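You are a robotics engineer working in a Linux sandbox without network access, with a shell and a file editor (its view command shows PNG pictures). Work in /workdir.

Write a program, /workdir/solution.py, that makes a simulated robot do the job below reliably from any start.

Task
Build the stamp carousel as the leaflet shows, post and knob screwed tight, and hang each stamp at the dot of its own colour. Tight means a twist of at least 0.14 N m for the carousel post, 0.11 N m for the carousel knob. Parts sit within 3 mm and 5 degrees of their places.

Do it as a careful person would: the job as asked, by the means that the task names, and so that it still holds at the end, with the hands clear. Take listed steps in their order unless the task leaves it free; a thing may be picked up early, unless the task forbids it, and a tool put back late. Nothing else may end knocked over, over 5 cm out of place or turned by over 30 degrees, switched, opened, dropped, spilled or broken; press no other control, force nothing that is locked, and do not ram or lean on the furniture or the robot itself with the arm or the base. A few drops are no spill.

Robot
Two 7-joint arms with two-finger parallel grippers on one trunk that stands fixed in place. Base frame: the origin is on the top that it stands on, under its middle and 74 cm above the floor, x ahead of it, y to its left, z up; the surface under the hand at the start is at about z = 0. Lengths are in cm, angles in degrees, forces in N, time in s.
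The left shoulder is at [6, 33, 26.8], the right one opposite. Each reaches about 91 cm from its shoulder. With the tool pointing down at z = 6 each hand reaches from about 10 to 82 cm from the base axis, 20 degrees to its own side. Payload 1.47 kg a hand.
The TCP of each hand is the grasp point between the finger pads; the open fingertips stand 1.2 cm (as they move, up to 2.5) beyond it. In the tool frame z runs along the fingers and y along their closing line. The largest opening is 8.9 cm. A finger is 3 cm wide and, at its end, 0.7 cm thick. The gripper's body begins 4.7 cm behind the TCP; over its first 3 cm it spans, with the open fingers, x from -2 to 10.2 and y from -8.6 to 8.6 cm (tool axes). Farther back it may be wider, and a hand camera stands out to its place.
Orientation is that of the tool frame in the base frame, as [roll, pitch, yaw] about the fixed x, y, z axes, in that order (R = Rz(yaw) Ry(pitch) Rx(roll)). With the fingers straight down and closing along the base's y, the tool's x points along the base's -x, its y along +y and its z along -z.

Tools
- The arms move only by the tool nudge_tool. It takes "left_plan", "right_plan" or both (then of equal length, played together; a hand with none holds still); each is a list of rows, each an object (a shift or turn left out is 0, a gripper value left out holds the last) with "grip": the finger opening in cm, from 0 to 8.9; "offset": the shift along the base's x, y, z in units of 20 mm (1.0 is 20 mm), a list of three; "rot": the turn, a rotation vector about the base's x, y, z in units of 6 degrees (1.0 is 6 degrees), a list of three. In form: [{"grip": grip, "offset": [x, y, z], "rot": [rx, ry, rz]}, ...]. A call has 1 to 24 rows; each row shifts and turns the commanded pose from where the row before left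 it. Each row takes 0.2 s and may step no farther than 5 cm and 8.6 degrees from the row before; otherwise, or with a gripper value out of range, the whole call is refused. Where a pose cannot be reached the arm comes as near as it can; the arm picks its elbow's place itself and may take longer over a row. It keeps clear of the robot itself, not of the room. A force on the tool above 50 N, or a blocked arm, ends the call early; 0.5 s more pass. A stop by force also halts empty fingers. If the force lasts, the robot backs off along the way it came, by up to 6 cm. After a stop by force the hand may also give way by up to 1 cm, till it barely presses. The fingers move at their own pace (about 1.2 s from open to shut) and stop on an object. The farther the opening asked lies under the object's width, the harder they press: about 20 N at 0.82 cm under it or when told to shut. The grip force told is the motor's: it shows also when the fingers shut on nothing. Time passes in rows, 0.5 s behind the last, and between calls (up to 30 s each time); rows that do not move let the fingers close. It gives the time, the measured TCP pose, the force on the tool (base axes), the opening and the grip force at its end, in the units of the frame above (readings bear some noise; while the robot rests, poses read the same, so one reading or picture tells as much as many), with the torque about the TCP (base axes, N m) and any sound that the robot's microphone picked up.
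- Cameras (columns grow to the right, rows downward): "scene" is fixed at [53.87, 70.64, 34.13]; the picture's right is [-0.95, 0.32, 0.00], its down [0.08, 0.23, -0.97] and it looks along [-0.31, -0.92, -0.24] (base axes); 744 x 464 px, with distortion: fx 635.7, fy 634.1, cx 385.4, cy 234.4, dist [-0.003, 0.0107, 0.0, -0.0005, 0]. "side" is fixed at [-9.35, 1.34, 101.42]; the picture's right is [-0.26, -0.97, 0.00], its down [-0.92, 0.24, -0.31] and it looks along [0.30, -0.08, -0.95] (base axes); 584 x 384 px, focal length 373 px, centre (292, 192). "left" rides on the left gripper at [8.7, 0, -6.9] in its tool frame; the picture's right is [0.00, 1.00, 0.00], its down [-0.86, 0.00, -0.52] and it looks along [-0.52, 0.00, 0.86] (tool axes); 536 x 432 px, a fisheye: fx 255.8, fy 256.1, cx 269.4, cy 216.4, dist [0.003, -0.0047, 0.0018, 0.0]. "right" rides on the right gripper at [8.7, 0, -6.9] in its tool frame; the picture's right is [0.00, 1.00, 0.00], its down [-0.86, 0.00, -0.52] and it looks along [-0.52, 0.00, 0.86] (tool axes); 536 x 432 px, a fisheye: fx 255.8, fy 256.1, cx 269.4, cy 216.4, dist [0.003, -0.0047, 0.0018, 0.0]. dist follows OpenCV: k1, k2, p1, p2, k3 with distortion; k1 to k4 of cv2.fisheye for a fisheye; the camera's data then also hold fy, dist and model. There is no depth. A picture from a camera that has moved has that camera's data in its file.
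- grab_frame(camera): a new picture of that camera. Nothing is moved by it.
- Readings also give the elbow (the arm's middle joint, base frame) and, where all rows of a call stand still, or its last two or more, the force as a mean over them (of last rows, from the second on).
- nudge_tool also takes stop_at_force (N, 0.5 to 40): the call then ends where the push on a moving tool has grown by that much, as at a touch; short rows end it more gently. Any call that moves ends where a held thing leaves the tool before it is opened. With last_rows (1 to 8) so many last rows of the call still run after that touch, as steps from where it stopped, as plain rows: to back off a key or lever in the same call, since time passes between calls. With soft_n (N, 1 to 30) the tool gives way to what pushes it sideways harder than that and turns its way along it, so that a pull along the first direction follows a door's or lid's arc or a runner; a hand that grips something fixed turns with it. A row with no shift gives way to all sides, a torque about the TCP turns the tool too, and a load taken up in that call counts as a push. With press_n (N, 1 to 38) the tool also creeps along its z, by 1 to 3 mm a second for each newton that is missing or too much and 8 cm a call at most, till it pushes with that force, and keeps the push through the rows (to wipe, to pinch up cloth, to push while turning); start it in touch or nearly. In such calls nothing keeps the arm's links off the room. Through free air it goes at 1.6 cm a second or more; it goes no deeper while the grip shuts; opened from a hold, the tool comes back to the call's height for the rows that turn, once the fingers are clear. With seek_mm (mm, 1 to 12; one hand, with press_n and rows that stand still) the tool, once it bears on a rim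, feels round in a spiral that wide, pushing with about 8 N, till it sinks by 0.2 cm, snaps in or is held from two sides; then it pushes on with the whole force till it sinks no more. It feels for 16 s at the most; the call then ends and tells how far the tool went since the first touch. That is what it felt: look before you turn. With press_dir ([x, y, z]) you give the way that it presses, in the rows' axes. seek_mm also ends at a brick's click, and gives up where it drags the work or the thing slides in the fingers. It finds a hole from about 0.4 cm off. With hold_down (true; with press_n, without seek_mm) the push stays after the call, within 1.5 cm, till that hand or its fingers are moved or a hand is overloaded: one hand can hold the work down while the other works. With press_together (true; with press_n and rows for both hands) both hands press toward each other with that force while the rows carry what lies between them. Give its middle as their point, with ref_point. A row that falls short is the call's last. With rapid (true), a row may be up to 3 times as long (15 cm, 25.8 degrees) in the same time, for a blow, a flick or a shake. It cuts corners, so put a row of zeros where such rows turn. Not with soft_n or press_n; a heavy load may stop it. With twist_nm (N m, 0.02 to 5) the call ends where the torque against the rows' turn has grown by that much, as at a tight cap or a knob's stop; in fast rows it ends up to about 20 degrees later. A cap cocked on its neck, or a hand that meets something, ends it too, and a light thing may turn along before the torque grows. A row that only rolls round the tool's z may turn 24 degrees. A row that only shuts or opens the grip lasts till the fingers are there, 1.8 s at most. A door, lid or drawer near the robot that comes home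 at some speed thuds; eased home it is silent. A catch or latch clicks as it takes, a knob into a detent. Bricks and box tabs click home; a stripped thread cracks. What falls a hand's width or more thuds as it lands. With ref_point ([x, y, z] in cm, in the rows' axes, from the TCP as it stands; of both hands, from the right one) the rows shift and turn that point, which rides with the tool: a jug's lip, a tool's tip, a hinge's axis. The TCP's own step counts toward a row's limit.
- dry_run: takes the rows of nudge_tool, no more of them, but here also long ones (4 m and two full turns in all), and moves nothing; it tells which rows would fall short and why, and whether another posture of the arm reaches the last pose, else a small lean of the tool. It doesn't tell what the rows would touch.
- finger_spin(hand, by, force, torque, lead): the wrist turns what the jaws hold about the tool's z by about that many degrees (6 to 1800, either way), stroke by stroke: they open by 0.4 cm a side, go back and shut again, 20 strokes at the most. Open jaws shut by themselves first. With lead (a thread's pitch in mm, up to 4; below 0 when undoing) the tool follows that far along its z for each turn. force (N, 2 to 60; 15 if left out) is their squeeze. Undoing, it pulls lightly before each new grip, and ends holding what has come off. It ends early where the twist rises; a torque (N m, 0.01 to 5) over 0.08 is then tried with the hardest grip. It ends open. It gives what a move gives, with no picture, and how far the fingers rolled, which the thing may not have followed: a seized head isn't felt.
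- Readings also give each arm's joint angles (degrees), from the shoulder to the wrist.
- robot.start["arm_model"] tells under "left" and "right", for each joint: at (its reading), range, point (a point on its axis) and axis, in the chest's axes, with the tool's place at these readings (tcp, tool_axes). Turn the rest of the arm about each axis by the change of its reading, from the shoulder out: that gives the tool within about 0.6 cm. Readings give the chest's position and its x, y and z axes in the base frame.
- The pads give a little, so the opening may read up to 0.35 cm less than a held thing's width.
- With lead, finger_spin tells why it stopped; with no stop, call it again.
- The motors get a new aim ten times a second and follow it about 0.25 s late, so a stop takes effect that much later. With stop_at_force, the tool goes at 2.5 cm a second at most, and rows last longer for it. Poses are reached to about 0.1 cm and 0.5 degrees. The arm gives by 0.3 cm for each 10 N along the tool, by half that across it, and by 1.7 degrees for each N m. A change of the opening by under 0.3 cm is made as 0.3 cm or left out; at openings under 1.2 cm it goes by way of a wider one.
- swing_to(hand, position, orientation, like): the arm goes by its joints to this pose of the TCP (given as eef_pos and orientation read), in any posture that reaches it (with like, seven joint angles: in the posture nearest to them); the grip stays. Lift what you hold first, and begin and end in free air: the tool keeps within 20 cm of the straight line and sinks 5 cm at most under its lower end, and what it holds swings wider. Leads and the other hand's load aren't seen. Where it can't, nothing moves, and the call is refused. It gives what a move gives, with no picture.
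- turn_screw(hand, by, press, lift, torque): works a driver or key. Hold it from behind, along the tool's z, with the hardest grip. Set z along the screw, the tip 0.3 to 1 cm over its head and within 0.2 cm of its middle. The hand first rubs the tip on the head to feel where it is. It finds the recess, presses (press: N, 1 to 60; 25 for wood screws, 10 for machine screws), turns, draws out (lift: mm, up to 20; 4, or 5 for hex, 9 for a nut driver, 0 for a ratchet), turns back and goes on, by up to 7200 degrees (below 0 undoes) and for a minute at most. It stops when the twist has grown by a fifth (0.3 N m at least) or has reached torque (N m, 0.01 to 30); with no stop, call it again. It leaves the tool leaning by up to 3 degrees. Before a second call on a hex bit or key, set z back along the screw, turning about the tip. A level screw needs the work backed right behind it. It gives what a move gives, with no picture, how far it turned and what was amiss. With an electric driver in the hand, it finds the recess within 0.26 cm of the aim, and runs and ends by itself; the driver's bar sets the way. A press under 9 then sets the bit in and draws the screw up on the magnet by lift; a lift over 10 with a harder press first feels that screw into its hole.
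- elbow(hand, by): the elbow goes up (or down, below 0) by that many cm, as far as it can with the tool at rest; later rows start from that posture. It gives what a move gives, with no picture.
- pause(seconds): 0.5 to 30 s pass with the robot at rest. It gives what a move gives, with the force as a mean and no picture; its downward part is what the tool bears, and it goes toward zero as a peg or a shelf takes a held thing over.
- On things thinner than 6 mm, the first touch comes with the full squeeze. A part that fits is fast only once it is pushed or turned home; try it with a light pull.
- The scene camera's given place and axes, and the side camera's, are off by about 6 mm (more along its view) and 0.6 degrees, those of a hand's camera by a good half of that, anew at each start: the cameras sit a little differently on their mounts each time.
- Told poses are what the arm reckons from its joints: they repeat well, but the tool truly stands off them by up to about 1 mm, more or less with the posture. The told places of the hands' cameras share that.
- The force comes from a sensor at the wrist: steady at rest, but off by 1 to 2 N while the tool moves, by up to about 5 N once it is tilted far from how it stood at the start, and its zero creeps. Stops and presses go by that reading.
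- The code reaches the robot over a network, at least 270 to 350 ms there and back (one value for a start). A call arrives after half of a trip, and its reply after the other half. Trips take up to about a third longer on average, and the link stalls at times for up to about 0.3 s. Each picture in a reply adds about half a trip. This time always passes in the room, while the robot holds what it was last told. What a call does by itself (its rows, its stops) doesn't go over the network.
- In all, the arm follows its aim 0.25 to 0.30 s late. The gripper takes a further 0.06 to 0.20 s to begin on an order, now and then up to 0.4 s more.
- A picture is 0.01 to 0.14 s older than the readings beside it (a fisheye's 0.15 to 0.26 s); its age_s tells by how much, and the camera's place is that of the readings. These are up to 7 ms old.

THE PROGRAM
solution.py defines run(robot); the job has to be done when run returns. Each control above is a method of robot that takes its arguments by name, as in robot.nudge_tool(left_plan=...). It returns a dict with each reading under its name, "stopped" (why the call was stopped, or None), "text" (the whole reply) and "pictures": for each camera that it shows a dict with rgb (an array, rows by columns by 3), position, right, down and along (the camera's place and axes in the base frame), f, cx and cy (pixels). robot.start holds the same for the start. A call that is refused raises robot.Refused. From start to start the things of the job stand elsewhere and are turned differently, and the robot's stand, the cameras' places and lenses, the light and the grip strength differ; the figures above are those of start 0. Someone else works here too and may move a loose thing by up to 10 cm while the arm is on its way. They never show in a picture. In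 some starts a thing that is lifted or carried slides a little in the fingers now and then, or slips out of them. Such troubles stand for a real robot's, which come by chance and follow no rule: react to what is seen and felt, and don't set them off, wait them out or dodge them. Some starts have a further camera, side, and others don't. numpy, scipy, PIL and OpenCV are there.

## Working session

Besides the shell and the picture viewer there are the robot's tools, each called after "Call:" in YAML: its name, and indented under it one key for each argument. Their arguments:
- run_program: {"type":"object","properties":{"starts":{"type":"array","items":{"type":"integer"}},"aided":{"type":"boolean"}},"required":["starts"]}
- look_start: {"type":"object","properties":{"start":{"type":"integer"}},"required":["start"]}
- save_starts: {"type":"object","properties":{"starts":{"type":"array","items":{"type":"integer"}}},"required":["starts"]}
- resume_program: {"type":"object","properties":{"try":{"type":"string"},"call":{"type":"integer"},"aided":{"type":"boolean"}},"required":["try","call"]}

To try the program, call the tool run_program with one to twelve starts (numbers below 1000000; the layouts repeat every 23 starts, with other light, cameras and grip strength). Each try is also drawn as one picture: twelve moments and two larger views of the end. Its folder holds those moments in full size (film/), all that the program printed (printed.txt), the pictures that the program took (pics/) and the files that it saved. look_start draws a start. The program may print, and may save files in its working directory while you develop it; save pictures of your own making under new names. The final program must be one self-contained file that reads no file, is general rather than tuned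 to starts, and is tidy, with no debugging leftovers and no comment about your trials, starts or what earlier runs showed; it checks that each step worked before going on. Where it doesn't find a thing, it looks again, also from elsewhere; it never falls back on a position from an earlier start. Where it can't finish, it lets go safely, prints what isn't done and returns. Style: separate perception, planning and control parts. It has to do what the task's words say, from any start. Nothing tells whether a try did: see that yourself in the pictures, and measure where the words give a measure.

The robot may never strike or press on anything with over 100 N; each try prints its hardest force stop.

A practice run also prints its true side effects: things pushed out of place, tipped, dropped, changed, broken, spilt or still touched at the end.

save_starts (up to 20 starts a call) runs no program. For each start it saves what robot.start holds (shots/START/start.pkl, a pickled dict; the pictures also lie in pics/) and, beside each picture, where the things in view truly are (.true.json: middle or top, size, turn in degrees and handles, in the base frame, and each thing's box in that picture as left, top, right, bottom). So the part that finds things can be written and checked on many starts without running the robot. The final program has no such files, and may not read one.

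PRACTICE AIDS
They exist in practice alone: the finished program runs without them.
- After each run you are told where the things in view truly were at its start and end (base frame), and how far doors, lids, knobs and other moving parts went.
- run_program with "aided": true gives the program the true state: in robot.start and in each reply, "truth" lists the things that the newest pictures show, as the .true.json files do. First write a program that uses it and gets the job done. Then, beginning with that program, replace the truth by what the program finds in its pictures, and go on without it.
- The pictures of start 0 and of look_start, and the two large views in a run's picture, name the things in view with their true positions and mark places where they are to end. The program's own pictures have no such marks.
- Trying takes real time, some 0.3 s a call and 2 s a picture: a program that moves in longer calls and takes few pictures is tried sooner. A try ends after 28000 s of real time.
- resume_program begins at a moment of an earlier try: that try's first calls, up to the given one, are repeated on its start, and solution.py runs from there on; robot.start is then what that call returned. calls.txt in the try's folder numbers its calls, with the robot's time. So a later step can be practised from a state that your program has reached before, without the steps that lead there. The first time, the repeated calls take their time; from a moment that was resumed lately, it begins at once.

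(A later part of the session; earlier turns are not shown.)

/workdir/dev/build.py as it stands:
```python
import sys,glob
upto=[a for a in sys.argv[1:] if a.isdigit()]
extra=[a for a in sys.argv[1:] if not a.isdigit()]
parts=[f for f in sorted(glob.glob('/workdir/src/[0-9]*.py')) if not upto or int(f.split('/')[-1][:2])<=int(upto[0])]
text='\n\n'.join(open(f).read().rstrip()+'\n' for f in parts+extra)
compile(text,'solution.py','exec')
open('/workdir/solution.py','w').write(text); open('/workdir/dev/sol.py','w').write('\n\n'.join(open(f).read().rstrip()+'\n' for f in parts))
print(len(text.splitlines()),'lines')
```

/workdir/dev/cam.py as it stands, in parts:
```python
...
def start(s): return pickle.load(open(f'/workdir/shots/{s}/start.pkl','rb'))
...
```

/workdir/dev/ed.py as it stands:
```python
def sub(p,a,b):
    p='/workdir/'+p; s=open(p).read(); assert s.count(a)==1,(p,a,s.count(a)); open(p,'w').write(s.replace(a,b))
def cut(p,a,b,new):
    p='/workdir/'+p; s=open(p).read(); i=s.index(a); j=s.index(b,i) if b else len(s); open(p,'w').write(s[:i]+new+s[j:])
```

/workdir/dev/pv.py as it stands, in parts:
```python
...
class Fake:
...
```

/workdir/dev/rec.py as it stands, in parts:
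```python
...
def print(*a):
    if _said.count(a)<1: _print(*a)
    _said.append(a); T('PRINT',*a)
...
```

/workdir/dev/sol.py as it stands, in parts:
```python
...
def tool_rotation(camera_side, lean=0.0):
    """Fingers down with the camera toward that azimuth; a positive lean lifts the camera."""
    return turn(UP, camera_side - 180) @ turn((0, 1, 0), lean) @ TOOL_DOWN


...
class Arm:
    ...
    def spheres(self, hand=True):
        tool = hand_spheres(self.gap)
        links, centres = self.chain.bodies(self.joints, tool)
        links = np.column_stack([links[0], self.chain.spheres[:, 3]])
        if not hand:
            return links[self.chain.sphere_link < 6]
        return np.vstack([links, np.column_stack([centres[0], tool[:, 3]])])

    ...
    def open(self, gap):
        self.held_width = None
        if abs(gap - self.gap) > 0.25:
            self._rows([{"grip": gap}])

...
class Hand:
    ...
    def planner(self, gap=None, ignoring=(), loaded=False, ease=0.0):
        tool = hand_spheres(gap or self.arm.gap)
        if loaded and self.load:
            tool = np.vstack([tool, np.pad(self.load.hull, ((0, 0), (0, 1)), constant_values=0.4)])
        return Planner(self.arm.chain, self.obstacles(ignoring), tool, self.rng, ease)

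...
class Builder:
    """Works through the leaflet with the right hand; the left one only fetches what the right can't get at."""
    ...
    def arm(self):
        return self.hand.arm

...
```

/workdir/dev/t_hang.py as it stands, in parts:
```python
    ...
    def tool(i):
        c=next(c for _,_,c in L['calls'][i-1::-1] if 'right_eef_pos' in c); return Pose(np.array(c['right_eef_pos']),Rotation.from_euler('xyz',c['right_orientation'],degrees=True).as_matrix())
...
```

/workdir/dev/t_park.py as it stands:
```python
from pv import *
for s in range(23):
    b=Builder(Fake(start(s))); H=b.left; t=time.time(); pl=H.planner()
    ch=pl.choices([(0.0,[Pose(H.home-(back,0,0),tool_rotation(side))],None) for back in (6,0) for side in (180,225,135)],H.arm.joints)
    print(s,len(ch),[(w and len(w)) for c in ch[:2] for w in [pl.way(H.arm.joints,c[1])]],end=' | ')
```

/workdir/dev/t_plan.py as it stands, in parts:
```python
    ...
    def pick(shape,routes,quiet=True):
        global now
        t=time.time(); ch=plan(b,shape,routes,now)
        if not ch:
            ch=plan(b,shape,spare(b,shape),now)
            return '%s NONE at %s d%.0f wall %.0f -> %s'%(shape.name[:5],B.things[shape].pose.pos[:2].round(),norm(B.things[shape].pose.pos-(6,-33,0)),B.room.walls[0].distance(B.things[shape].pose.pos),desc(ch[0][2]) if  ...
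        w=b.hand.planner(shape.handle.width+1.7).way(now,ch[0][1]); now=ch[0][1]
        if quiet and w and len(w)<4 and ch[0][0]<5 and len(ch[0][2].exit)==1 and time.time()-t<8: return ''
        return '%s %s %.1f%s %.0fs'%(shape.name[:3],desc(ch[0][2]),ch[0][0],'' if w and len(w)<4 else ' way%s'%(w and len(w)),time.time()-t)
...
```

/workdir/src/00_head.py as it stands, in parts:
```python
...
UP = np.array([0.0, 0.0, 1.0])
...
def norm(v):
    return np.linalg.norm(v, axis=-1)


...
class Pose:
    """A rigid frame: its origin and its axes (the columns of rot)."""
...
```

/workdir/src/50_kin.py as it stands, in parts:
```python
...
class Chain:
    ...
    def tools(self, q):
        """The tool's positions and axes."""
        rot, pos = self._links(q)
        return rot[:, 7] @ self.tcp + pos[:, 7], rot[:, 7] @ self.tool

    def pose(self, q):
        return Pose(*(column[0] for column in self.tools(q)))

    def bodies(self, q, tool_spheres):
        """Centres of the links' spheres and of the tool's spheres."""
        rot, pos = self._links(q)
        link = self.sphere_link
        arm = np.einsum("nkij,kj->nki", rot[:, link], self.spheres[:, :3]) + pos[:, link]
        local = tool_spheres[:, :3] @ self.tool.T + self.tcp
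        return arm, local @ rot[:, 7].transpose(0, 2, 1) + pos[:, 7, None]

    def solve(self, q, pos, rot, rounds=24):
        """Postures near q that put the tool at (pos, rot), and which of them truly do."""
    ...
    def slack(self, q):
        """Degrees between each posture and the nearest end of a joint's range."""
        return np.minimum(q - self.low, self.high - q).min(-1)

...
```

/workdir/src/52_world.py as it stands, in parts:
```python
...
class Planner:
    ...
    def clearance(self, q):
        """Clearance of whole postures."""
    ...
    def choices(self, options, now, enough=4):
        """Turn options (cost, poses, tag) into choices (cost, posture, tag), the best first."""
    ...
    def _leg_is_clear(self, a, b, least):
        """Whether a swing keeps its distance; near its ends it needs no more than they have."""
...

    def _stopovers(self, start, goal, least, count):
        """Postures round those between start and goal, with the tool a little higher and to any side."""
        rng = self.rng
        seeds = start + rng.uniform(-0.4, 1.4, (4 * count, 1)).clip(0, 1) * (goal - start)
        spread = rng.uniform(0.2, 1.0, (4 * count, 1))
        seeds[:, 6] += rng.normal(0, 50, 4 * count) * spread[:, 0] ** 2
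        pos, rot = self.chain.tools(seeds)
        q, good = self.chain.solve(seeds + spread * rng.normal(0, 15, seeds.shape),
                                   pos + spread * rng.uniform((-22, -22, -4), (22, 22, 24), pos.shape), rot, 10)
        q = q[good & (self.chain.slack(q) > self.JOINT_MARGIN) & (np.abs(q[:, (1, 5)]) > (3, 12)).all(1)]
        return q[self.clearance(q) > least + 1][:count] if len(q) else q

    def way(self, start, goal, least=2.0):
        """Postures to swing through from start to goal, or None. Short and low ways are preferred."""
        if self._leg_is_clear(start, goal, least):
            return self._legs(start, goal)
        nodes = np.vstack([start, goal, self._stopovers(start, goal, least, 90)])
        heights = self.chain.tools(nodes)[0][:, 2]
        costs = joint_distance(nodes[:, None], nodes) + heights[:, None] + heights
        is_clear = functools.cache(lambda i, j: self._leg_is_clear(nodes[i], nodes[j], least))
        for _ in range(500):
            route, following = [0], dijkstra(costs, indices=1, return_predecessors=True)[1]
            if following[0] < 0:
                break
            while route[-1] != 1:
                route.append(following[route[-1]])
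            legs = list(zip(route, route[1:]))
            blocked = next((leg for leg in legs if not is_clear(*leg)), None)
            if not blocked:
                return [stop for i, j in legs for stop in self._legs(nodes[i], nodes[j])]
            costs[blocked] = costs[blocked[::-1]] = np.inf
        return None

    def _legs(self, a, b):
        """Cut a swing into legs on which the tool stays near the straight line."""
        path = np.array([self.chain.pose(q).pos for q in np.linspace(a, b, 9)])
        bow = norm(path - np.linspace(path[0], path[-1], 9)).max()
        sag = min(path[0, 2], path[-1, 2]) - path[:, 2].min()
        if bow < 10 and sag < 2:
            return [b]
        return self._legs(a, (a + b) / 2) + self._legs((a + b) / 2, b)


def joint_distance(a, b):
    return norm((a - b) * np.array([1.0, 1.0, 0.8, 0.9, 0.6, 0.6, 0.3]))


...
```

```bash
cd /workdir && cat dev/pv.py dev/rec.py; cat > dev/t_p2.py <<'E'
from pv import *
for s in (0,7,8,13,14,16,17):
    b=Builder(Fake(start(s))); H=b.left; pl=H.planner()
    ch=pl.choices([(0.0,[Pose(H.home-(back,0,0),tool_rotation(side))],None) for back in (6,0) for side in (180,225,135)],H.arm.joints)
    q0=H.arm.joints; q1=ch[0][1]
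    print(s,H.arm.pose.pos.round(),q0.round(),q1.round(),'clr',pl.clearance(np.linspace(q0,q1,12)).round(1),len(pl._stopovers(q0,q1,2,90)))
E
cd dev && python3 t_p2.py
```

```text
import sys; sys.path.insert(0,'/workdir/dev')
import pickle,glob,os,time
from cam import hs,vs,truth,start
from sol import *
np.set_printoptions(precision=2,suppress=True,linewidth=200)
class Fake:
    def __init__(s,start): s.start=start
def folder(n,s=None): return sorted(glob.glob(f'/workdir/runs/{n:03d}_start{"*" if s is None else s}'))[0]
def load(d,mount=None,first=True,only=None):
    "pictures of a run; each has .call"
    L=pickle.load(open(d+'/log.pkl','rb')); S=L['start']; mount=mount or Mount()
    r,l=Arm(Fake(S),'right'),Arm(Fake(S),'left'); mast=np.vstack([beads(*c,2.0) for c in MAST_CAPSULES])
    files=[f for f in sorted(glob.glob(d+'/pics/*_right.png'),key=lambda f:int(os.path.basename(f).split('_')[0])) if int(os.path.basename(f).split('_')[0])>0]
    out=[]; k=0
    def add(data,i):
        p=Picture(data,r.pose,r.gap,mount,np.vstack([mast,l.spheres(),r.spheres(False)])); p.call=i; out.append(p)
    if first and 'right' in S.get('pictures',{}): add(S['pictures']['right'],0)
    for i,(name,kw,c) in enumerate(L['calls'],1):
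        if 'right_eef_pos' in c: r.reading=l.reading=c
        if 'right' in c.get('pictures',{}):
            if only is None or only(i): add(dict(c['pictures']['right'],rgb=cv2.imread(files[k])[...,::-1]),i)
            k+=1
    return out,L
def bgr(pic,gain=170): return np.clip(pic.rgb[...,::-1]*gain,0,255).astype(np.uint8)
def draw(pic,things,others=(),zoom=4,size=None,at=None,gain=170,text=None):
    im=bgr(pic,gain)
    tr=[Trace(t,pic,[o for o in list(things)+list(others) if o is not t],3) for t in things]
    px=np.vstack([t.pixels for t in tr]+[np.zeros((0,2))])
    if size is None: c=pic.size/2; size=pic.size
    else: c=pic.project(np.array(at,float)) if at is not None else (px.min(0)+px.max(0))/2 if len(px) else pic.size/2
    size=np.broadcast_to(size,2); o=np.round(c-size/2)
    M=np.array([[zoom,0,-o[0]*zoom],[0,zoom,-o[1]*zoom]],float)
    im=cv2.warpAffine(im,M,tuple(int(a*zoom) for a in size),flags=cv2.INTER_CUBIC)
    for t in tr:
        if not len(t.points): continue
        off,w=t.edges(.8)
        for p,k in zip(t.pixels,w): cv2.circle(im,tuple(int(v) for v in (p-o)*zoom*8),9 if zoom>2 else 5,(0,255,0) if k>.4 else (0,0,255),-1,cv2.LINE_AA,3)
    if text is not None: cv2.putText(im,str(text),(4,16),0,.55,(0,255,255),2)
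    return im
def sheet(ims,n,name='a'): cv2.imwrite(f'/workdir/v/{name}.png',vs([hs(ims[i:i+n]) for i in range(0,len(ims),n)]))
def true_things(s):
    out={}
    for n,t in truth(s).items():
        x,y,_=t['centre']; z=t['foot_top_z'][0]; c=n.split()[0]
        if 'stamp' in n: out[c]=Thing(next(x for x in DISC_OF if x.name.startswith(c)),Pose.upright(x,y,z,t['yaw']-90))
        else:
            sh={'carousel':FOOT,'spacer':SPACER,'large':LARGE_DISC,'small':SMALL_DISC}[c]; out[sh.name]=Thing(sh,Pose.upright(x,y,z,t['yaw']))
    return out
SETS=[(19,s) for s in (0,1,2,3,4,5,6,7,8,9,11)]+[(18,15),(18,18)]
def calibrated(n,s):
    m=Mount(); a,b,c=pickle.load(open('/workdir/dev/cal.pkl','rb'))[s]; m.error=Pose(a,b); P,L=load(folder(n,s),m)
    return P,{k:Thing(t.shape,Pose(*c[k])) for k,t in true_things(s).items()}
BY={s.name:s for s in KIT}
def state_at(L,call):
    "things known at a call (from notes)"
    things={}; mounted=set(); mount=Mount(); st=None
    for n in L['notes']:
        if n[0]>call: break
        if n[1]=='state':
            st=n[3]; things={BY[k]:Thing(BY[k],Pose(p,r),0,l) for k,(p,r,l) in st['bench']['things'].items()}; mount.error=Pose(*st['mount']); mounted={BY[k] for k in st['bench']['mounted']}
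        elif n[1] in('refit','mounted','stock'): things[BY[n[2]]]=Thing(BY[n[2]],Pose(n[3],n[4]))
    return things,mounted,mount,st
def run_pics(n,s=None,calls=None):
    d=folder(n,s); L=pickle.load(open(d+'/log.pkl','rb')); mount=state_at(L,10**9)[2]
    P,L=load(d,mount,False,(lambda i:i in calls) if calls else None)
    for p in P:
        p.load=[Thing(BY[n[2]],Pose(n[3],n[4])) for n in L['notes'] if n[0]==p.call and n[1]=='hand']
    return P,L
def restore(L,call):
    "a Builder (no robot) as it was after that call"
    things,mounted,mount,st=state_at(L,call); b=Builder(Fake(L['start'])); B=b.bench; s=st['bench']
    B.things,B.mounted,B.calibrated=things,mounted,True
    B.room=Room(tuple(Line(*w) for w in s['walls']),Line(*s['leaflet']))
    if s['clutter']: B.clutter=Clutter.__new__(Clutter); vars(B.clutter).update(s['clutter'])
    b.hand=b.right; b.hand.mount.error=mount.error; b.stale=False
    c=next(c for _,_,c in L['calls'][call-1::-1] if 'right_eef_pos' in c); b.arm.reading=b.left.arm.reading=c; b.arm.aim=b.arm.pose
    return b
def log(n,s=None): return pickle.load(open(folder(n,s)+'/log.pkl','rb'))
import sys, pickle, time, traceback, io
_LOG=open('trace.txt','w',buffering=1)
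def T(*a): _LOG.write('[%d] '%len(REC.calls)+' '.join(str(x) for x in a)+'\n')
_print=print
_said=[]
def print(*a):
    if _said.count(a)<1: _print(*a)
    _said.append(a); T('PRINT',*a)
np.set_printoptions(precision=2,suppress=True,linewidth=200)
LIMIT=1100
class Recorder:
    def __init__(s, robot):
        s._r=robot; s.start=robot.start; s.Refused=robot.Refused; s.calls=[]; s.notes=[]
    def __getattr__(s,name):
        f=getattr(s._r,name)
        def call(**kw):
            if len(s.calls)>LIMIT: raise RuntimeError('call budget')
            try: r=f(**kw)
            except s.Refused as e:
                s.calls.append((name,kw,{'refused':str(e)})); T('REFUSED',name,str(e)[:120]); raise
            c={k:v for k,v in r.items() if k not in('pictures','text')}; c['pictures']={k:{a:b for a,b in v.items() if a!='rgb'} for k,v in r.get('pictures',{}).items()}
            s.calls.append((name,kw,c))
            if name=='swing_to' and not r.get('stopped') and np.abs(np.array(r[kw['hand']+'_joint angles'])-kw['like']).max()>15: T('DEVIATED',np.round(kw['like']),r[kw['hand']+'_joint angles'])
            if r.get('stopped') or r.get('heard') or name=='finger_spin' or 'seek_mm' in kw:
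                T('  ~',name,'seek' if 'seek_mm' in kw else '',(r.get('stopped') or '')[:70],'heard',r.get('heard'),r.get('right_eef_pos'),r.get('right_contact_force'),{k:v for k,v in c.items() if not k.startswith(('left_','right_','chest','pictures','stopped','truth','heard','right joints','clock'))})
            return r
        return call
    def save(s): pickle.dump(dict(start=s.start,calls=s.calls,notes=s.notes),open('log.pkl','wb'))
def _spy(cls,name,after=None,before=None):
    f=getattr(cls,name)
    def g(self,*a,**k):
        pre=before(self,*a,**k) if before else None
        r=f(self,*a,**k)
        if after: after(self,r,pre,*a,**k)
        return r
    setattr(cls,name,g)
def _P(p): return '%s y%.1f t%.1f'%(p.pos,p.yaw,p.tilt)
def _note(kind,t): REC.notes.append((len(REC.calls),kind,t.shape.name,t.pose.pos,t.pose.rot))
def _refit(self,r,pre,shape,pics):
    t=self.things[shape]
    if len(pics)<3 or not r: T('refit',shape.name,r,'d',t.pose.pos-pre.pose.pos,'yaw %.1f tilt %.1f sup %.2f paint %.2f lab %.2f'%(wrap(t.pose.yaw-pre.pose.yaw),t.pose.tilt,t.support,paint_match(t,pics,self.others(shape)),t.label)); _note('refit',t)
def _mounted(self,r,pre,shape,pics):
    t=self.things[shape]; d=self.seat(shape).inverse()@t.pose
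    T('mounted',shape.name,r,'rel',d(shape.height/2*UP)-shape.height/2*UP,rotvec(d.rot),'sup %.2f paint %.2f'%(t.support,paint_match(t,pics,self.others(shape)))); _note('mounted',t)
_was=lambda self,shape,pics: self.things[shape]
_spy(Bench,'refit',_refit,_was); _spy(Bench,'refit_mounted',_mounted,_was)
def _car(self,r,pre,pics,disc=None):
    d=disc or next((d for d in (SMALL_DISC,LARGE_DISC) if d in self.mounted),None)
    if d: _refit(self,r,pre[d],d,pics)
_spy(Bench,'refit_carousel',_car,lambda self,*a: dict(self.things))
_spy(Bench,'take_stock',lambda self,r,pre,*a: (T('stock: missing',[s.name for s in KIT if s not in self.things],'lying',[t.shape.name for t in self.others() if not t.stands],'changed',[(t.shape.name,_P(t.pose)) for t in self.others() if pre and (t.shape not in pre or pose_distance(t.pose,pre[t.shape].pose)>.5)],'leaflet %.1f'%self.room.leaflet.point[0]),[_note('stock',t) for t in self.others()]),lambda self,*a: dict(self.things))
def _looked(self,pic,pre):
    if self.load:
        d=self.load.pose@pre.pose.inverse(); g=np.array([0,0,PAD_DEPTH])
        T('inhand',self.load.shape.name,'d',d(g)-g,rotvec(d.rot),'sup %.2f'%self.load.support); _note('hand',pic.load[0])
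_spy(Hand,'look',_looked,lambda self: self.load)
_spy(Hand,'take',None,lambda self,t,g: T('take',t.shape.name,_P(t.pose),'side %.0f lean %.0f w %.1f exit %d'%(g.pose.yaw,np.degrees(np.arctan2(g.pose.rot[2,0],-g.pose.rot[2,2])),g.width,len(g.exit))))
_spy(Hand,'release',None,lambda self,t,mounted=False: T('release',t.shape.name,'off',self.held().pose.pos-t.pose.pos,'F',self.arm.force))
_spy(Hand,'lower',lambda self,r,pre,h,st: r and T('lower %.2f'%(self.held().pose.pos[2]-SEAT[self.load.shape]),'xy',(self.held().pose.pos-self.bench.seat(self.load.shape).pos)[:2],'F',self.arm.force))
_spy(Hand,'is_caught',lambda self,r,pre: T('caught',r,[c['right_contact_force'] for n,k,c in REC.calls[-5:] if n=='pause']))
_spy(Builder,'work_with',None,lambda self,h: h is not self.hand and T('work with',h.arm.side))
def _state(b): return dict(bench=b.bench,mount=b.hand.mount,load=b.hand.load,way_out=b.hand.way_out,tight=b.tight,stale=b.stale,aim=b.arm.aim,held=b.arm.held_width)
def _attempt(self,what,*a):
    T('=====',what,'cpu %.0f clock %s'%(time.process_time(),self.arm.reading.get('clock')))
    st=_state(self); st['bench']=dict(vars(self.bench)); st['mount']=self.right.mount.error
    for k in('mount','aim'): st[k]=(st[k].pos,st[k].rot)
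    b=st['bench']; st['bench']=dict(things={s.name:(t.pose.pos,t.pose.rot,t.label) for s,t in b['things'].items()},mounted=[s.name for s in b['mounted']],walls=[(w.point,w.facing) for w in b['room'].walls],leaflet=(b['room'].leaflet.point,b['room'].leaflet.facing),clutter=b['clutter'] and vars(b['clutter']))
    st['load']=st['load'] and (st['load'].shape.name,st['load'].pose.pos,st['load'].pose.rot); st['way_out']=[(p.pos,p.rot) for p in st['way_out']]; st['tight']=[s.name for s in st['tight']]
    REC.notes.append((len(REC.calls),'state',what,st))
_spy(Builder,'attempt',None,_attempt)
_rest=Arm.rest
def _rest2(self,*a):
    fr=sys._getframe(1); w=fr.f_code.co_name=='wrench'
    if w: before=fr.f_locals['twist']()
    _rest(self,*a)
    if w: T('  wrench %.3f %.3f F'%(before,fr.f_locals['twist']()),self.force-fr.f_locals['idle_force'])
Arm.rest=_rest2
_run=run
def run(robot):
    global REC
    REC=r=Recorder(robot); t=time.process_time()
    try: _run(r)
    except RuntimeError as e: print(e)
    finally: r.save(); print('cpu %.0f s, calls %d'%(time.process_time()-t,len(r.calls)))
0 [46. -0. 29.] [  27.    9.   14.   97.   -2.   74. -139.] [ -3. -27. -19. 116.  -9.  90. 114.] clr [2.6 2.6 2.6 1.8 2.4 1.5 0.9 2.6 2.6 2.6 2.6 2.6] 0
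7 [45. -9. 27.] [  42.   20.    6.   85.   -2.   76. -132.] [  6. -28. -26. 116. -12.  90. 118.] clr [ 2.6  2.6  2.6  0.4  0.7 -0.4 -1.   1.3  2.6  2.6  2.6  2.6] 0
8 [46.  0. 31.] [  28.    8.   12.   94.   -2.   78. -140.] [ -3. -27. -19. 116.  -9.  90. 114.] clr [2.6 2.6 2.6 1.9 2.6 1.7 1.1 2.6 2.6 2.6 2.6 2.6] 0
13 [46. -8. 25.] [  39.   19.    9.   89.   -3.   73. -132.] [  5. -28. -25. 116. -11.  90. 117.] clr [ 2.6  2.6  2.6  0.3  0.6 -0.4 -1.   1.3  2.6  2.6  2.6  2.6] 0
14 [46. -4. 24.] [  34.   14.   10.   97.   -3.   69. -136.] [  2. -28. -23. 116. -10.  90. 116.] clr [ 2.6  2.6  2.6  0.8  1.3  0.3 -0.3  2.   2.6  2.6  2.6  2.6] 0
16 [46. -1. 32.] [  30.   10.   11.   91.   -2.   80. -139.] [  2. -28. -23. 116. -10.  90. 116.] clr [2.6 2.6 2.6 1.9 2.6 1.6 1.  2.6 2.6 2.6 2.6 2.6] 0
17 [46. -7. 26.] [  42.   18.    5.   89.   -2.   73. -134.] [  6. -29. -26. 116. -12.  91. 118.] clr [ 2.6  2.6  2.6  0.5  0.9 -0.1 -0.7  1.6  2.6  2.6  2.6  2.6] 0
```

```bash
cd /workdir && cat src/12_robot.py; cat > dev/t_p2.py <<'E'
from pv import *
for side in ('left','right'):
    b=Builder(Fake(start(0))); H=getattr(b,side); pl=H.planner(); q=H.arm.joints
    link,radii=pl.chain.sphere_link,pl.chain.spheres[:,3]; arm,tool=pl.chain.bodies(q,pl.tool); o=pl.obstacles
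    for k in range(2,8):
        m=link==k
        if m.any(): print(side,k,[(f(arm[:,m])-radii[m]).min().round(1) for f in (o.to_things,o.to_room,o.to_robot)])
    for k in range(5):
        m=link==k
        if m.any(): print(' own',k,(norm(arm[0,m][:,None]-tool[0])-radii[m][:,None]-pl.tool[:,3]).min().round(1))
    print(pl.clearance(q))
E
cd dev && python3 t_p2.py
```

```text
# Capsules round the links of the left arm, from its shoulder with all joints
# at zero: link, two ends, radius. The right arm is its mirror image.
LINK_CAPSULES = [
    (0, (0, 0, -25), (0, 0, -11), 4.8), (1, (0, 0, -10), (0, 3, -1), 4.9),
    (2, (0, -7, 0), (0, -7, 11.5), 4.9), (2, (0, -3.5, 11.5), (0, 0, 11.5), 4.8),
    (2, (0, 0, 15), (0, 0, 19), 4.8), (3, (1, 0, 22), (5.25, -2.5, 29.3), 4.7),
    (4, (5.25, 7, 29.3), (-2.5, 7, 38.5), 4.7), (4, (-2.5, 3.5, 38.5), (-2.5, 0, 38.5), 4.7),
    (4, (-2.5, 0, 42), (-2.5, 0, 49), 4.7), (5, (-2.5, 1, 51), (-2.5, 6, 62), 3.9),
    (6, (-2.5, 5, 63.5), (-2.5, -2, 63.5), 4.3), (6, (-6.3, 0, 63.5), (-10.1, 0, 63.5), 4.3),
    (6, (-10.1, 0, 67), (-10.1, 0, 70.5), 4.4)]
MAST_CAPSULES = [((0, 0, 1), (0, 0, 4.5), 5.0), ((0, 0, 11), (-19, 0, 85), 2.3),
                 *(((5.2, y, 10.4), (-8, y, 10.4), 1.5) for y in (-2, 0, 2))]
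RIGHT_FLANGE = np.array([6.0, -33.0, 0.0])
HEADROOM = 75.0
TOOL_DOWN = np.diag([-1.0, 1.0, -1.0])
CAMERA_AT = np.array([8.7, 0.0, -6.9])
CAMERA_LEAN = 31.0
PAD_DEPTH = 1.75
HAND_PLAN = Pose(np.zeros(3), np.roll(np.eye(3), 1, 0))


def fixtures():
    """Spheres round the camera mast and the flanges of the arms."""
    rims = [np.r_[RIGHT_FLANGE * (1, side, 1) + 5.3 * heading(angle), 1.3]
            for side in (1, -1) for angle in range(0, 360, 24)]
    return np.vstack([rims] + [beads(*capsule, 2.0) for capsule in MAST_CAPSULES])


def beads(a, b, radius, spacing=3.0):
    """Spheres (x, y, z, radius) that fill a capsule."""
    count = int(np.ceil(norm(np.subtract(b, a)) / spacing)) + 1
    return np.column_stack([np.linspace(a, b, count), np.full(count, radius)])


def fingertip(gap):
    """How far the fingertips stand beyond the TCP at this opening."""
    return np.sqrt(5.5 ** 2 - (gap / 2 - 0.9) ** 2) - 3.0


def hand_spheres(gap):
    """Spheres round the gripper and its camera, in the tool frame."""
    tip, half = fingertip(gap), gap / 2
    side = [(x, half + 0.4, tip - back, 0.5) for x in (-1.1, 0, 1.1) for back in (0.5, 1.6, 2.8)]
    side += [(x, half + 1.2, tip - 4.6, 1.0) for x in (-0.7, 0.7)]
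    side += [(0, half + 2.7, tip - 6.1, 1.0), (0, 4.7 + 0.34 * gap, -4.5 - 0.25 * gap, 1.0),
             (0, 3.1, -6.8, 2.3), (0, 2.4, -10, 2.9), (0, 1.5, -13.3, 3.6)]
    middle = [(0, 0, -6.8, 2.3), (0, 0, -10, 2.9), (-4.4, 0, -9.8, 2.1), (-4.4, 0, -11.4, 2.1),
              (9.2, 0, -8.5, 2.1), (6.8, 0, -10.4, 1.0), (4.8, 0, -11.9, 1.0)]
    return np.vstack([side, np.multiply(side, (1, -1, 1, 1)), middle])


@functools.lru_cache(maxsize=64)
def hand_solids(gap):
    """What the hand hides from its camera, as prisms in the frame HAND_PLAN."""
    tip, half = fingertip(gap), gap / 2 - 0.05
    finger = np.array([(half, tip + 0.1), (half, tip - 4.2), (half + 2.2, tip - 4.2), (half + 1.3, tip - 3.3),
                       (half + 1.2, tip - 1.2), (half + 0.85, tip + 0.1)])
    knuckle = np.array([(half + 0.2, tip - 4.0), (half + 0.2, tip - 6.0), (0.8, -5.5), (7.0, -7.0),
                        (5.7 + 0.36 * gap, -4.1 - 0.25 * gap), (half + 3.4, tip - 5.0), (half + 2.2, tip - 3.8)])
    solids = [Prism("dark", rectangle(11.0, 8.0) - (0, 8.5), -2.4, 2.4)]
    for corners, depth in ((finger, 1.65), (knuckle, 1.6)):
        solids += [Prism("dark", corners * (side, 1), -depth, depth) for side in (1, -1)]
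    return solids
left 2 [np.float64(2.9), np.float64(24.6), np.float64(20.4)]
left 3 [np.float64(24.7), np.float64(15.2), np.float64(27.4)]
left 4 [np.float64(31.1), np.float64(10.3), np.float64(32.6)]
left 5 [np.float64(30.8), np.float64(14.4), np.float64(36.0)]
left 6 [np.float64(22.9), np.float64(11.4), np.float64(31.0)]
 own 0 43.3
 own 1 40.9
 own 2 34.9
 own 3 33.3
 own 4 17.4
[2.61]
right 2 [np.float64(2.9), np.float64(14.9), np.float64(20.1)]
right 3 [np.float64(22.9), np.float64(16.1), np.float64(18.8)]
right 4 [np.float64(32.8), np.float64(8.4), np.float64(24.3)]
right 5 [np.float64(32.3), np.float64(4.9), np.float64(33.0)]
right 6 [np.float64(24.5), np.float64(4.9), np.float64(31.0)]
 own 0 28.8
 own 1 24.8
 own 2 20.0
 own 3 29.6
 own 4 17.3
[1.]
```

```bash
cd /workdir && cat > dev/e.py <<'E'
from ed import *
cut('src/52_world.py','    def _stopovers(','    def _legs(','''    def _stopovers(self, start, goal, least, count):
        """Postures straight above start and goal, and round those between them with the tool to any side."""
        rng, tries = self.rng, 5 * count
        seeds = start + rng.uniform(-0.4, 1.4, (tries, 1)).clip(0, 1) * (goal - start)
        spread = rng.uniform(0.2, 1.0, (tries, 1))
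        shifts = spread * rng.uniform((-24, -24, -4), (24, 24, 26), (tries, 3))
        seeds[:8], spread[:8], shifts[:8] = [start, goal] * 4, 0, np.repeat([4, 8, 14, 22], 2)[:, None] * UP
        seeds[:, 6] += rng.normal(0, 50, tries) * spread[:, 0] ** 2
        pos, rot = self.chain.tools(seeds)
        q, good = self.chain.solve(seeds + spread * rng.normal(0, 20, seeds.shape), pos + shifts, rot, 10)
        q = q[good & (self.chain.slack(q) > self.JOINT_MARGIN) & (np.abs(q[:, (1, 5)]) > (3, 12)).all(1)]
        return q[self.clearance(q) > least + 0.3][:count] if len(q) else q

    def way(self, start, goal):
        """Postures to swing through from start to goal, or None. Roomy, short and low ways are preferred."""
        return self._way(start, goal, 2.0, 80) or self._way(start, goal, 1.0, 140)

    def _way(self, start, goal, least, count):
        if self._leg_is_clear(start, goal, least):
            return self._legs(start, goal)
        nodes = np.vstack([start, goal, self._stopovers(start, goal, least, count)])
        heights = self.chain.tools(nodes)[0][:, 2]
        costs = joint_distance(nodes[:, None], nodes) + heights[:, None] + heights
        is_clear = functools.cache(lambda i, j: self._leg_is_clear(nodes[i], nodes[j], least))
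        for _ in range(6 * count):
            route, following = [0], dijkstra(costs, indices=1, return_predecessors=True)[1]
            if following[0] < 0:
                break
            while route[-1] != 1:
                route.append(following[route[-1]])
            legs = list(zip(route, route[1:]))
            blocked = next((leg for leg in legs if not is_clear(*leg)), None)
            if not blocked:
                return [stop for i, j in legs for stop in self._legs(nodes[i], nodes[j])]
            costs[blocked] = costs[blocked[::-1]] = np.inf
        return None

''')
E
python3 dev/e.py && python3 dev/build.py dev/rec.py && cd dev && python3 t_park.py; echo; (timeout 560 python3 t_plan.py 0 3 > /tmp/a.txt & timeout 560 python3 t_plan.py 3 6 > /tmp/b.txt; wait; cat /tmp/a.txt /tmp/b.txt)
```

```text
2347 lines
0 8 [2, 2] | 1 8 [1, 1] | 2 8 [1, 1] | 3 8 [1, 1] | 4 8 [1, 1] | 5 8 [1, 1] | 6 8 [1, 1] | 7 8 [2, 2] | 8 8 [2, 2] | 9 8 [1, 1] | 10 8 [1, 1] | 11 8 [2, 2] | 12 8 [2, 2] | 13 8 [2, 2] | 14 8 [3, 2] | 15 8 [2, 2] | 16 8 [2, 2] | 17 8 [2, 2] | 18 8 [1, 1] | 19 8 [2, 2] | 20 8 [2, 2] | 21 8 [1, 1] | 22 8 [2, 2] | 
0 88s aside: | collar 120/-46 1.3 | pur -45/-20 6.1 1s | white NONE at [ 20. -36.] d14 wall 16 -> 180/-40 | spa -150/0 2.6 way4 6s | kno -105/0 4.6 way4 23s | bro -30/0 6.4 wayNone 40s | grey  NONE at [8. 1.] d34 wall 54 -> 135/-55s | pin 165/-20 6.0 1s
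1 29s aside: | collar 120/-46 1.4 | blu 165/0 5.4 1s | pur 90/20 6.8 1s | whi 30/-55 7.7 1s | bro -165/-20 5.3 2s
2 39s aside: | collar 165/-46 1.5 | pur -75/-20 6.5 1s | whi -30/-20 5.6 1s | gre -165/0 5.2 1s | spa 105/-20 5.6 2s | kno 75/0 1.9 wayNone 9s | pin 180/-20 5.3 2s
3 103s aside: | aside: | collar 60/-46 1.3 | pur -45/-40 11.8 way4 4s | whi 120/40 9.1 wayNone 46s | bla 165/0 3.7 way4 7s | green NONE at [ 21. -43.] d18 wall 21 -> 180/-20 | knob NONE at [ 21. -29.] d16 wall 36 -> NEVER | gre -30/-55 9.7 wayNone 11s
4 49s aside: | collar 75/-46 1.4 | blu -15/0 6.0 2s | pur 105/-40 9.6 1s | spa -15/-40 5.6 2s | bro 180/0 2.7 wayNone 10s | gre 180/0 3.4 10s | pin 180/0 3.4 9s
5 37s collar 105/-46 1.3 | pur -90/20 7.2 1s | whi -60/-20 5.6 1s | pin 15/0 6.2 wayNone 17s
```

```bash
cd /workdir/dev && python3 - <<'E'
s=open('t_plan.py').read()
s=s.replace("w=b.hand.planner(shape.handle.width+1.7).way(now,ch[0][1]); now=ch[0][1]","""pl=b.hand.planner(shape.handle.width+1.7); w=pl.way(now,ch[0][1])
        if not w or time.time()-t>8: print(' ',s,shape.name,bool(w),now.round(),ch[0][1].round(),pl.chain.pose(now).pos.round(),pl.chain.pose(ch[0][1]).pos.round(),pl.clearance(np.linspace(now,ch[0][1],12)).round(1),len(pl._stopovers(now,ch[0][1],2,80)))
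        now=ch[0][1]""")
open('t_plan.py','w').write(s)
E
(timeout 560 python3 t_plan.py 0 3 > /tmp/a.txt & timeout 560 python3 t_plan.py 3 6 > /tmp/b.txt; wait; cat /tmp/a.txt /tmp/b.txt | grep '^ ')
```

```text
  0 knob True [  84.   54. -101.  140.   58.   69.   96.] [ 31. -43.  35. 167.  29.  54. 145.] [ 43. -40.  12.] [ 18. -11.  12.] [ 3.9  2.7 -1.6 -3.3 -2.7 -2.6 -2.8 -0.7  2.2  2.9  4.   3.5] 80
  2 knob False [-13. -16.  32. 151.  12.  44. -49.] [ 46.   0.  28. 137.  -0.  43.  -2.] [ 39. -22.  12.] [18.  7. 12.] [ 4.5  4.1  1.4 -1.2 -1.2 -1.3 -1.8 -1.4 -1.1  0.   2.7  5.6] 80
  3 white stamp False [  63.   53. -125.  165.   48.  103.    0.] [-104.  -29.  -33.  163.    4.   78. -151.] [ 20. -39.  12.] [  1. -46.  12.] [ 2.6  0.8 -1.1 -1.8 -2.3 -2.1 -1.  -0.7 -0.8 -0.1  1.6  3.5] 52
  3 grey stamp False [-51. -41.  30. 167.  24.  52.  -7.] [ 21.   2.  22. 145.  12.  87.   9.] [ 29. -43.  12.] [ 14. -18.  11.] [ 4.3  2.7 -0.8 -1.5 -1.9 -2.4 -2.7 -2.  -1.4  0.   2.   4.4] 80
  4 brown stamp False [ 93. -53. -42. 169. -38.  62.  16.] [ 19.  -5. -45. 141.  -5.  43. -21.] [ 19. -14.  12.] [ 42. -50.  12.] [ 4.1  2.5  0.1 -1.4 -1.4 -1.4 -0.8 -0.9  1.9  4.5  3.8  3.4] 80
  4 grey stamp True [ 19.  -5. -45. 141.  -5.  43. -21.] [ 108.  -47.  -59.  158.  -46.   61. -119.] [ 42. -50.  12.] [ 25. -11.  12.] [ 4.8  4.6  5.   4.8  1.9 -1.  -1.  -3.3 -1.3 -0.4  1.5  3.4] 80
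  5 pink stamp False [ 48.  -3.  33. 139.   3.  43.   7.] [ 136.   59. -134.  169.   42.   66. -142.] [12.  7. 12.] [ 29. -34.  12.] [ 3.8  2.1 -0.4 -3.9 -5.8 -6.1 -5.  -2.9 -1.5 -0.9 -0.5  3.4] 80
```

```bash
cd /workdir && cat > dev/e.py <<'E'
from ed import *
sub('src/52_world.py','''            costs[blocked] = costs[blocked[::-1]] = np.inf
''','''            costs[blocked] = costs[blocked[::-1]] = np.inf
            costs[list(blocked)] += 15
''')
sub('src/52_world.py','''        for _ in range(6 * count):''','''        for _ in range(4 * count):''')
E
python3 dev/e.py && python3 dev/build.py dev/rec.py && cd dev && (timeout 560 python3 t_plan.py 0 6 > /tmp/a.txt & timeout 560 python3 t_plan.py 6 13 > /tmp/b.txt; wait; cat /tmp/a.txt /tmp/b.txt)
```

```text
2348 lines
  0 knob True [  84.   54. -101.  140.   58.   69.   96.] [ 31. -43.  35. 167.  29.  54. 145.] [ 43. -40.  12.] [ 18. -11.  12.] [ 3.9  2.7 -1.6 -3.3 -2.7 -2.6 -2.8 -0.7  2.2  2.9  4.   3.5] 80
0 30s aside: | collar 120/-46 1.3 | pur -45/-20 6.1 1s | white NONE at [ 20. -36.] d14 wall 16 -> 180/-40 | kno -105/0 4.6 way4 8s | bro 150/20 6.1 1s | grey  NONE at [8. 1.] d34 wall 54 -> 135/-55s | pin 30/-20 5.7 1s
1 24s aside: | collar 120/-46 1.4 | blu 165/0 5.4 1s | pur 90/20 6.8 1s | whi 30/-55 7.7 1s | bro -165/-20 5.3 1s
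2 23s aside: | collar 165/-46 1.5 | pur -75/-20 6.5 1s | whi -30/-20 5.6 1s | gre -165/0 5.2 1s | spa 105/-20 5.6 1s | pin 180/-40 5.3 1s
  3 white stamp True [  63.   53. -125.  165.   48.  103.    0.] [-104.  -29.  -33.  163.    4.   78. -151.] [ 20. -39.  12.] [  1. -46.  12.] [ 2.6  0.8 -1.1 -1.8 -2.3 -2.1 -1.  -0.7 -0.8 -0.1  1.6  3.5] 52
3 51s aside: | aside: | collar 60/-46 1.3 | pur -45/-40 11.8 way4 5s | whi 120/40 9.1 way5 19s | green NONE at [ 21. -43.] d18 wall 21 -> 180/-20 | knob NONE at [ 21. -29.] d16 wall 36 -> NEVER | gre -30/-55 10.1 3s
4 26s aside: | collar 75/-46 1.4 | blu -15/0 6.0 2s | pur 105/-40 9.6 1s | spa -15/-40 5.6 2s | gre 180/0 3.4 way4 2s
5 25s collar 105/-46 1.3 | pur -90/20 7.2 1s | whi -60/-20 5.6 1s | pin 15/0 6.2 way4 6s
6 22s aside: | collar 90/-46 1.4 | whi -30/-20 5.8 1s | brown NONE at [ 14. -28.] d9 wall 20 -> -150/-55 | pin 0/0 5.7 2s
7 27s aside: | collar 75/-46 1.3 | pur 120/40 9.9 2s | whi 90/-20 10.6 1s | ora -30/-40 6.2 1s | red -120/20 10.5 3s | gre 15/0 5.7 2s | spa -45/20 6.1 1s | kno 90/-40 5.7 2s | tea 165/-20 5.4 1s
8 24s aside:spa 165/-20 5.0 1s | aside: | collar 105/-46 1.3 | whi 45/-40 7.7 1s | bro 180/-20 5.3 1s | pin 15/-55 6.9 1s
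  9 knob True [ 100.   53. -103.  143.   57.   68.   57.] [ 94. -11.  -4. 153. -29.  72. 153.] [ 42. -32.  12.] [ 16. -11.  11.] [ 4.   4.5  1.3 -0.6 -1.7 -4.4 -4.4 -2.2  0.7  1.3  3.2  2. ] 80
  9 pink stamp False [116. -10. -33. 145.  -8.  43.  39.] [147. -25.  -6. 164. -23.  78. -20.] [11.  4. 12.] [  1. -18.  11.] [ 1.4 -2.1 -2.3 -4.3 -4.6 -5.2 -2.5  0.3  2.5  4.1  3.8  3.6] 80
9 45s aside: | collar 90/-46 1.4 | pur 165/20 6.3 1s | gre 15/0 6.3 way4 5s | kno -45/40 7.6 way4 11s | pin 0/-40 7.5 wayNone 6s
11 34s aside: | aside: | collar 45/-46 1.2 | pur 105/-40 8.6 1s | whi 15/0 6.0 1s | ora 0/-40 6.1 1s | red -150/20 6.5 3s | gre 150/20 8.0 3s | yel -60/-20 7.7 2s | kno -105/20 5.7 1s | gre 180/0 7.4 2s | pin 165/-20 5.7 2s
15 31s aside: | aside: | aside: | collar 45/-46 1.2 | pur -15/0 5.8 1s | bla 105/-40 6.9 2s | ora -30/-20 5.8 2s | red 165/0 5.1 way4 3s | gre -15/0 5.5 1s | bro 180/-40 7.2 0s | gre 15/40 7.0 1s
18 24s aside: | aside: | collar 30/-46 1.6 | blu 165/0 5.0 1s | whi 90/-20 7.0 1s | bro 180/-20 5.4 2s | pin 180/-40 5.7 1s
```

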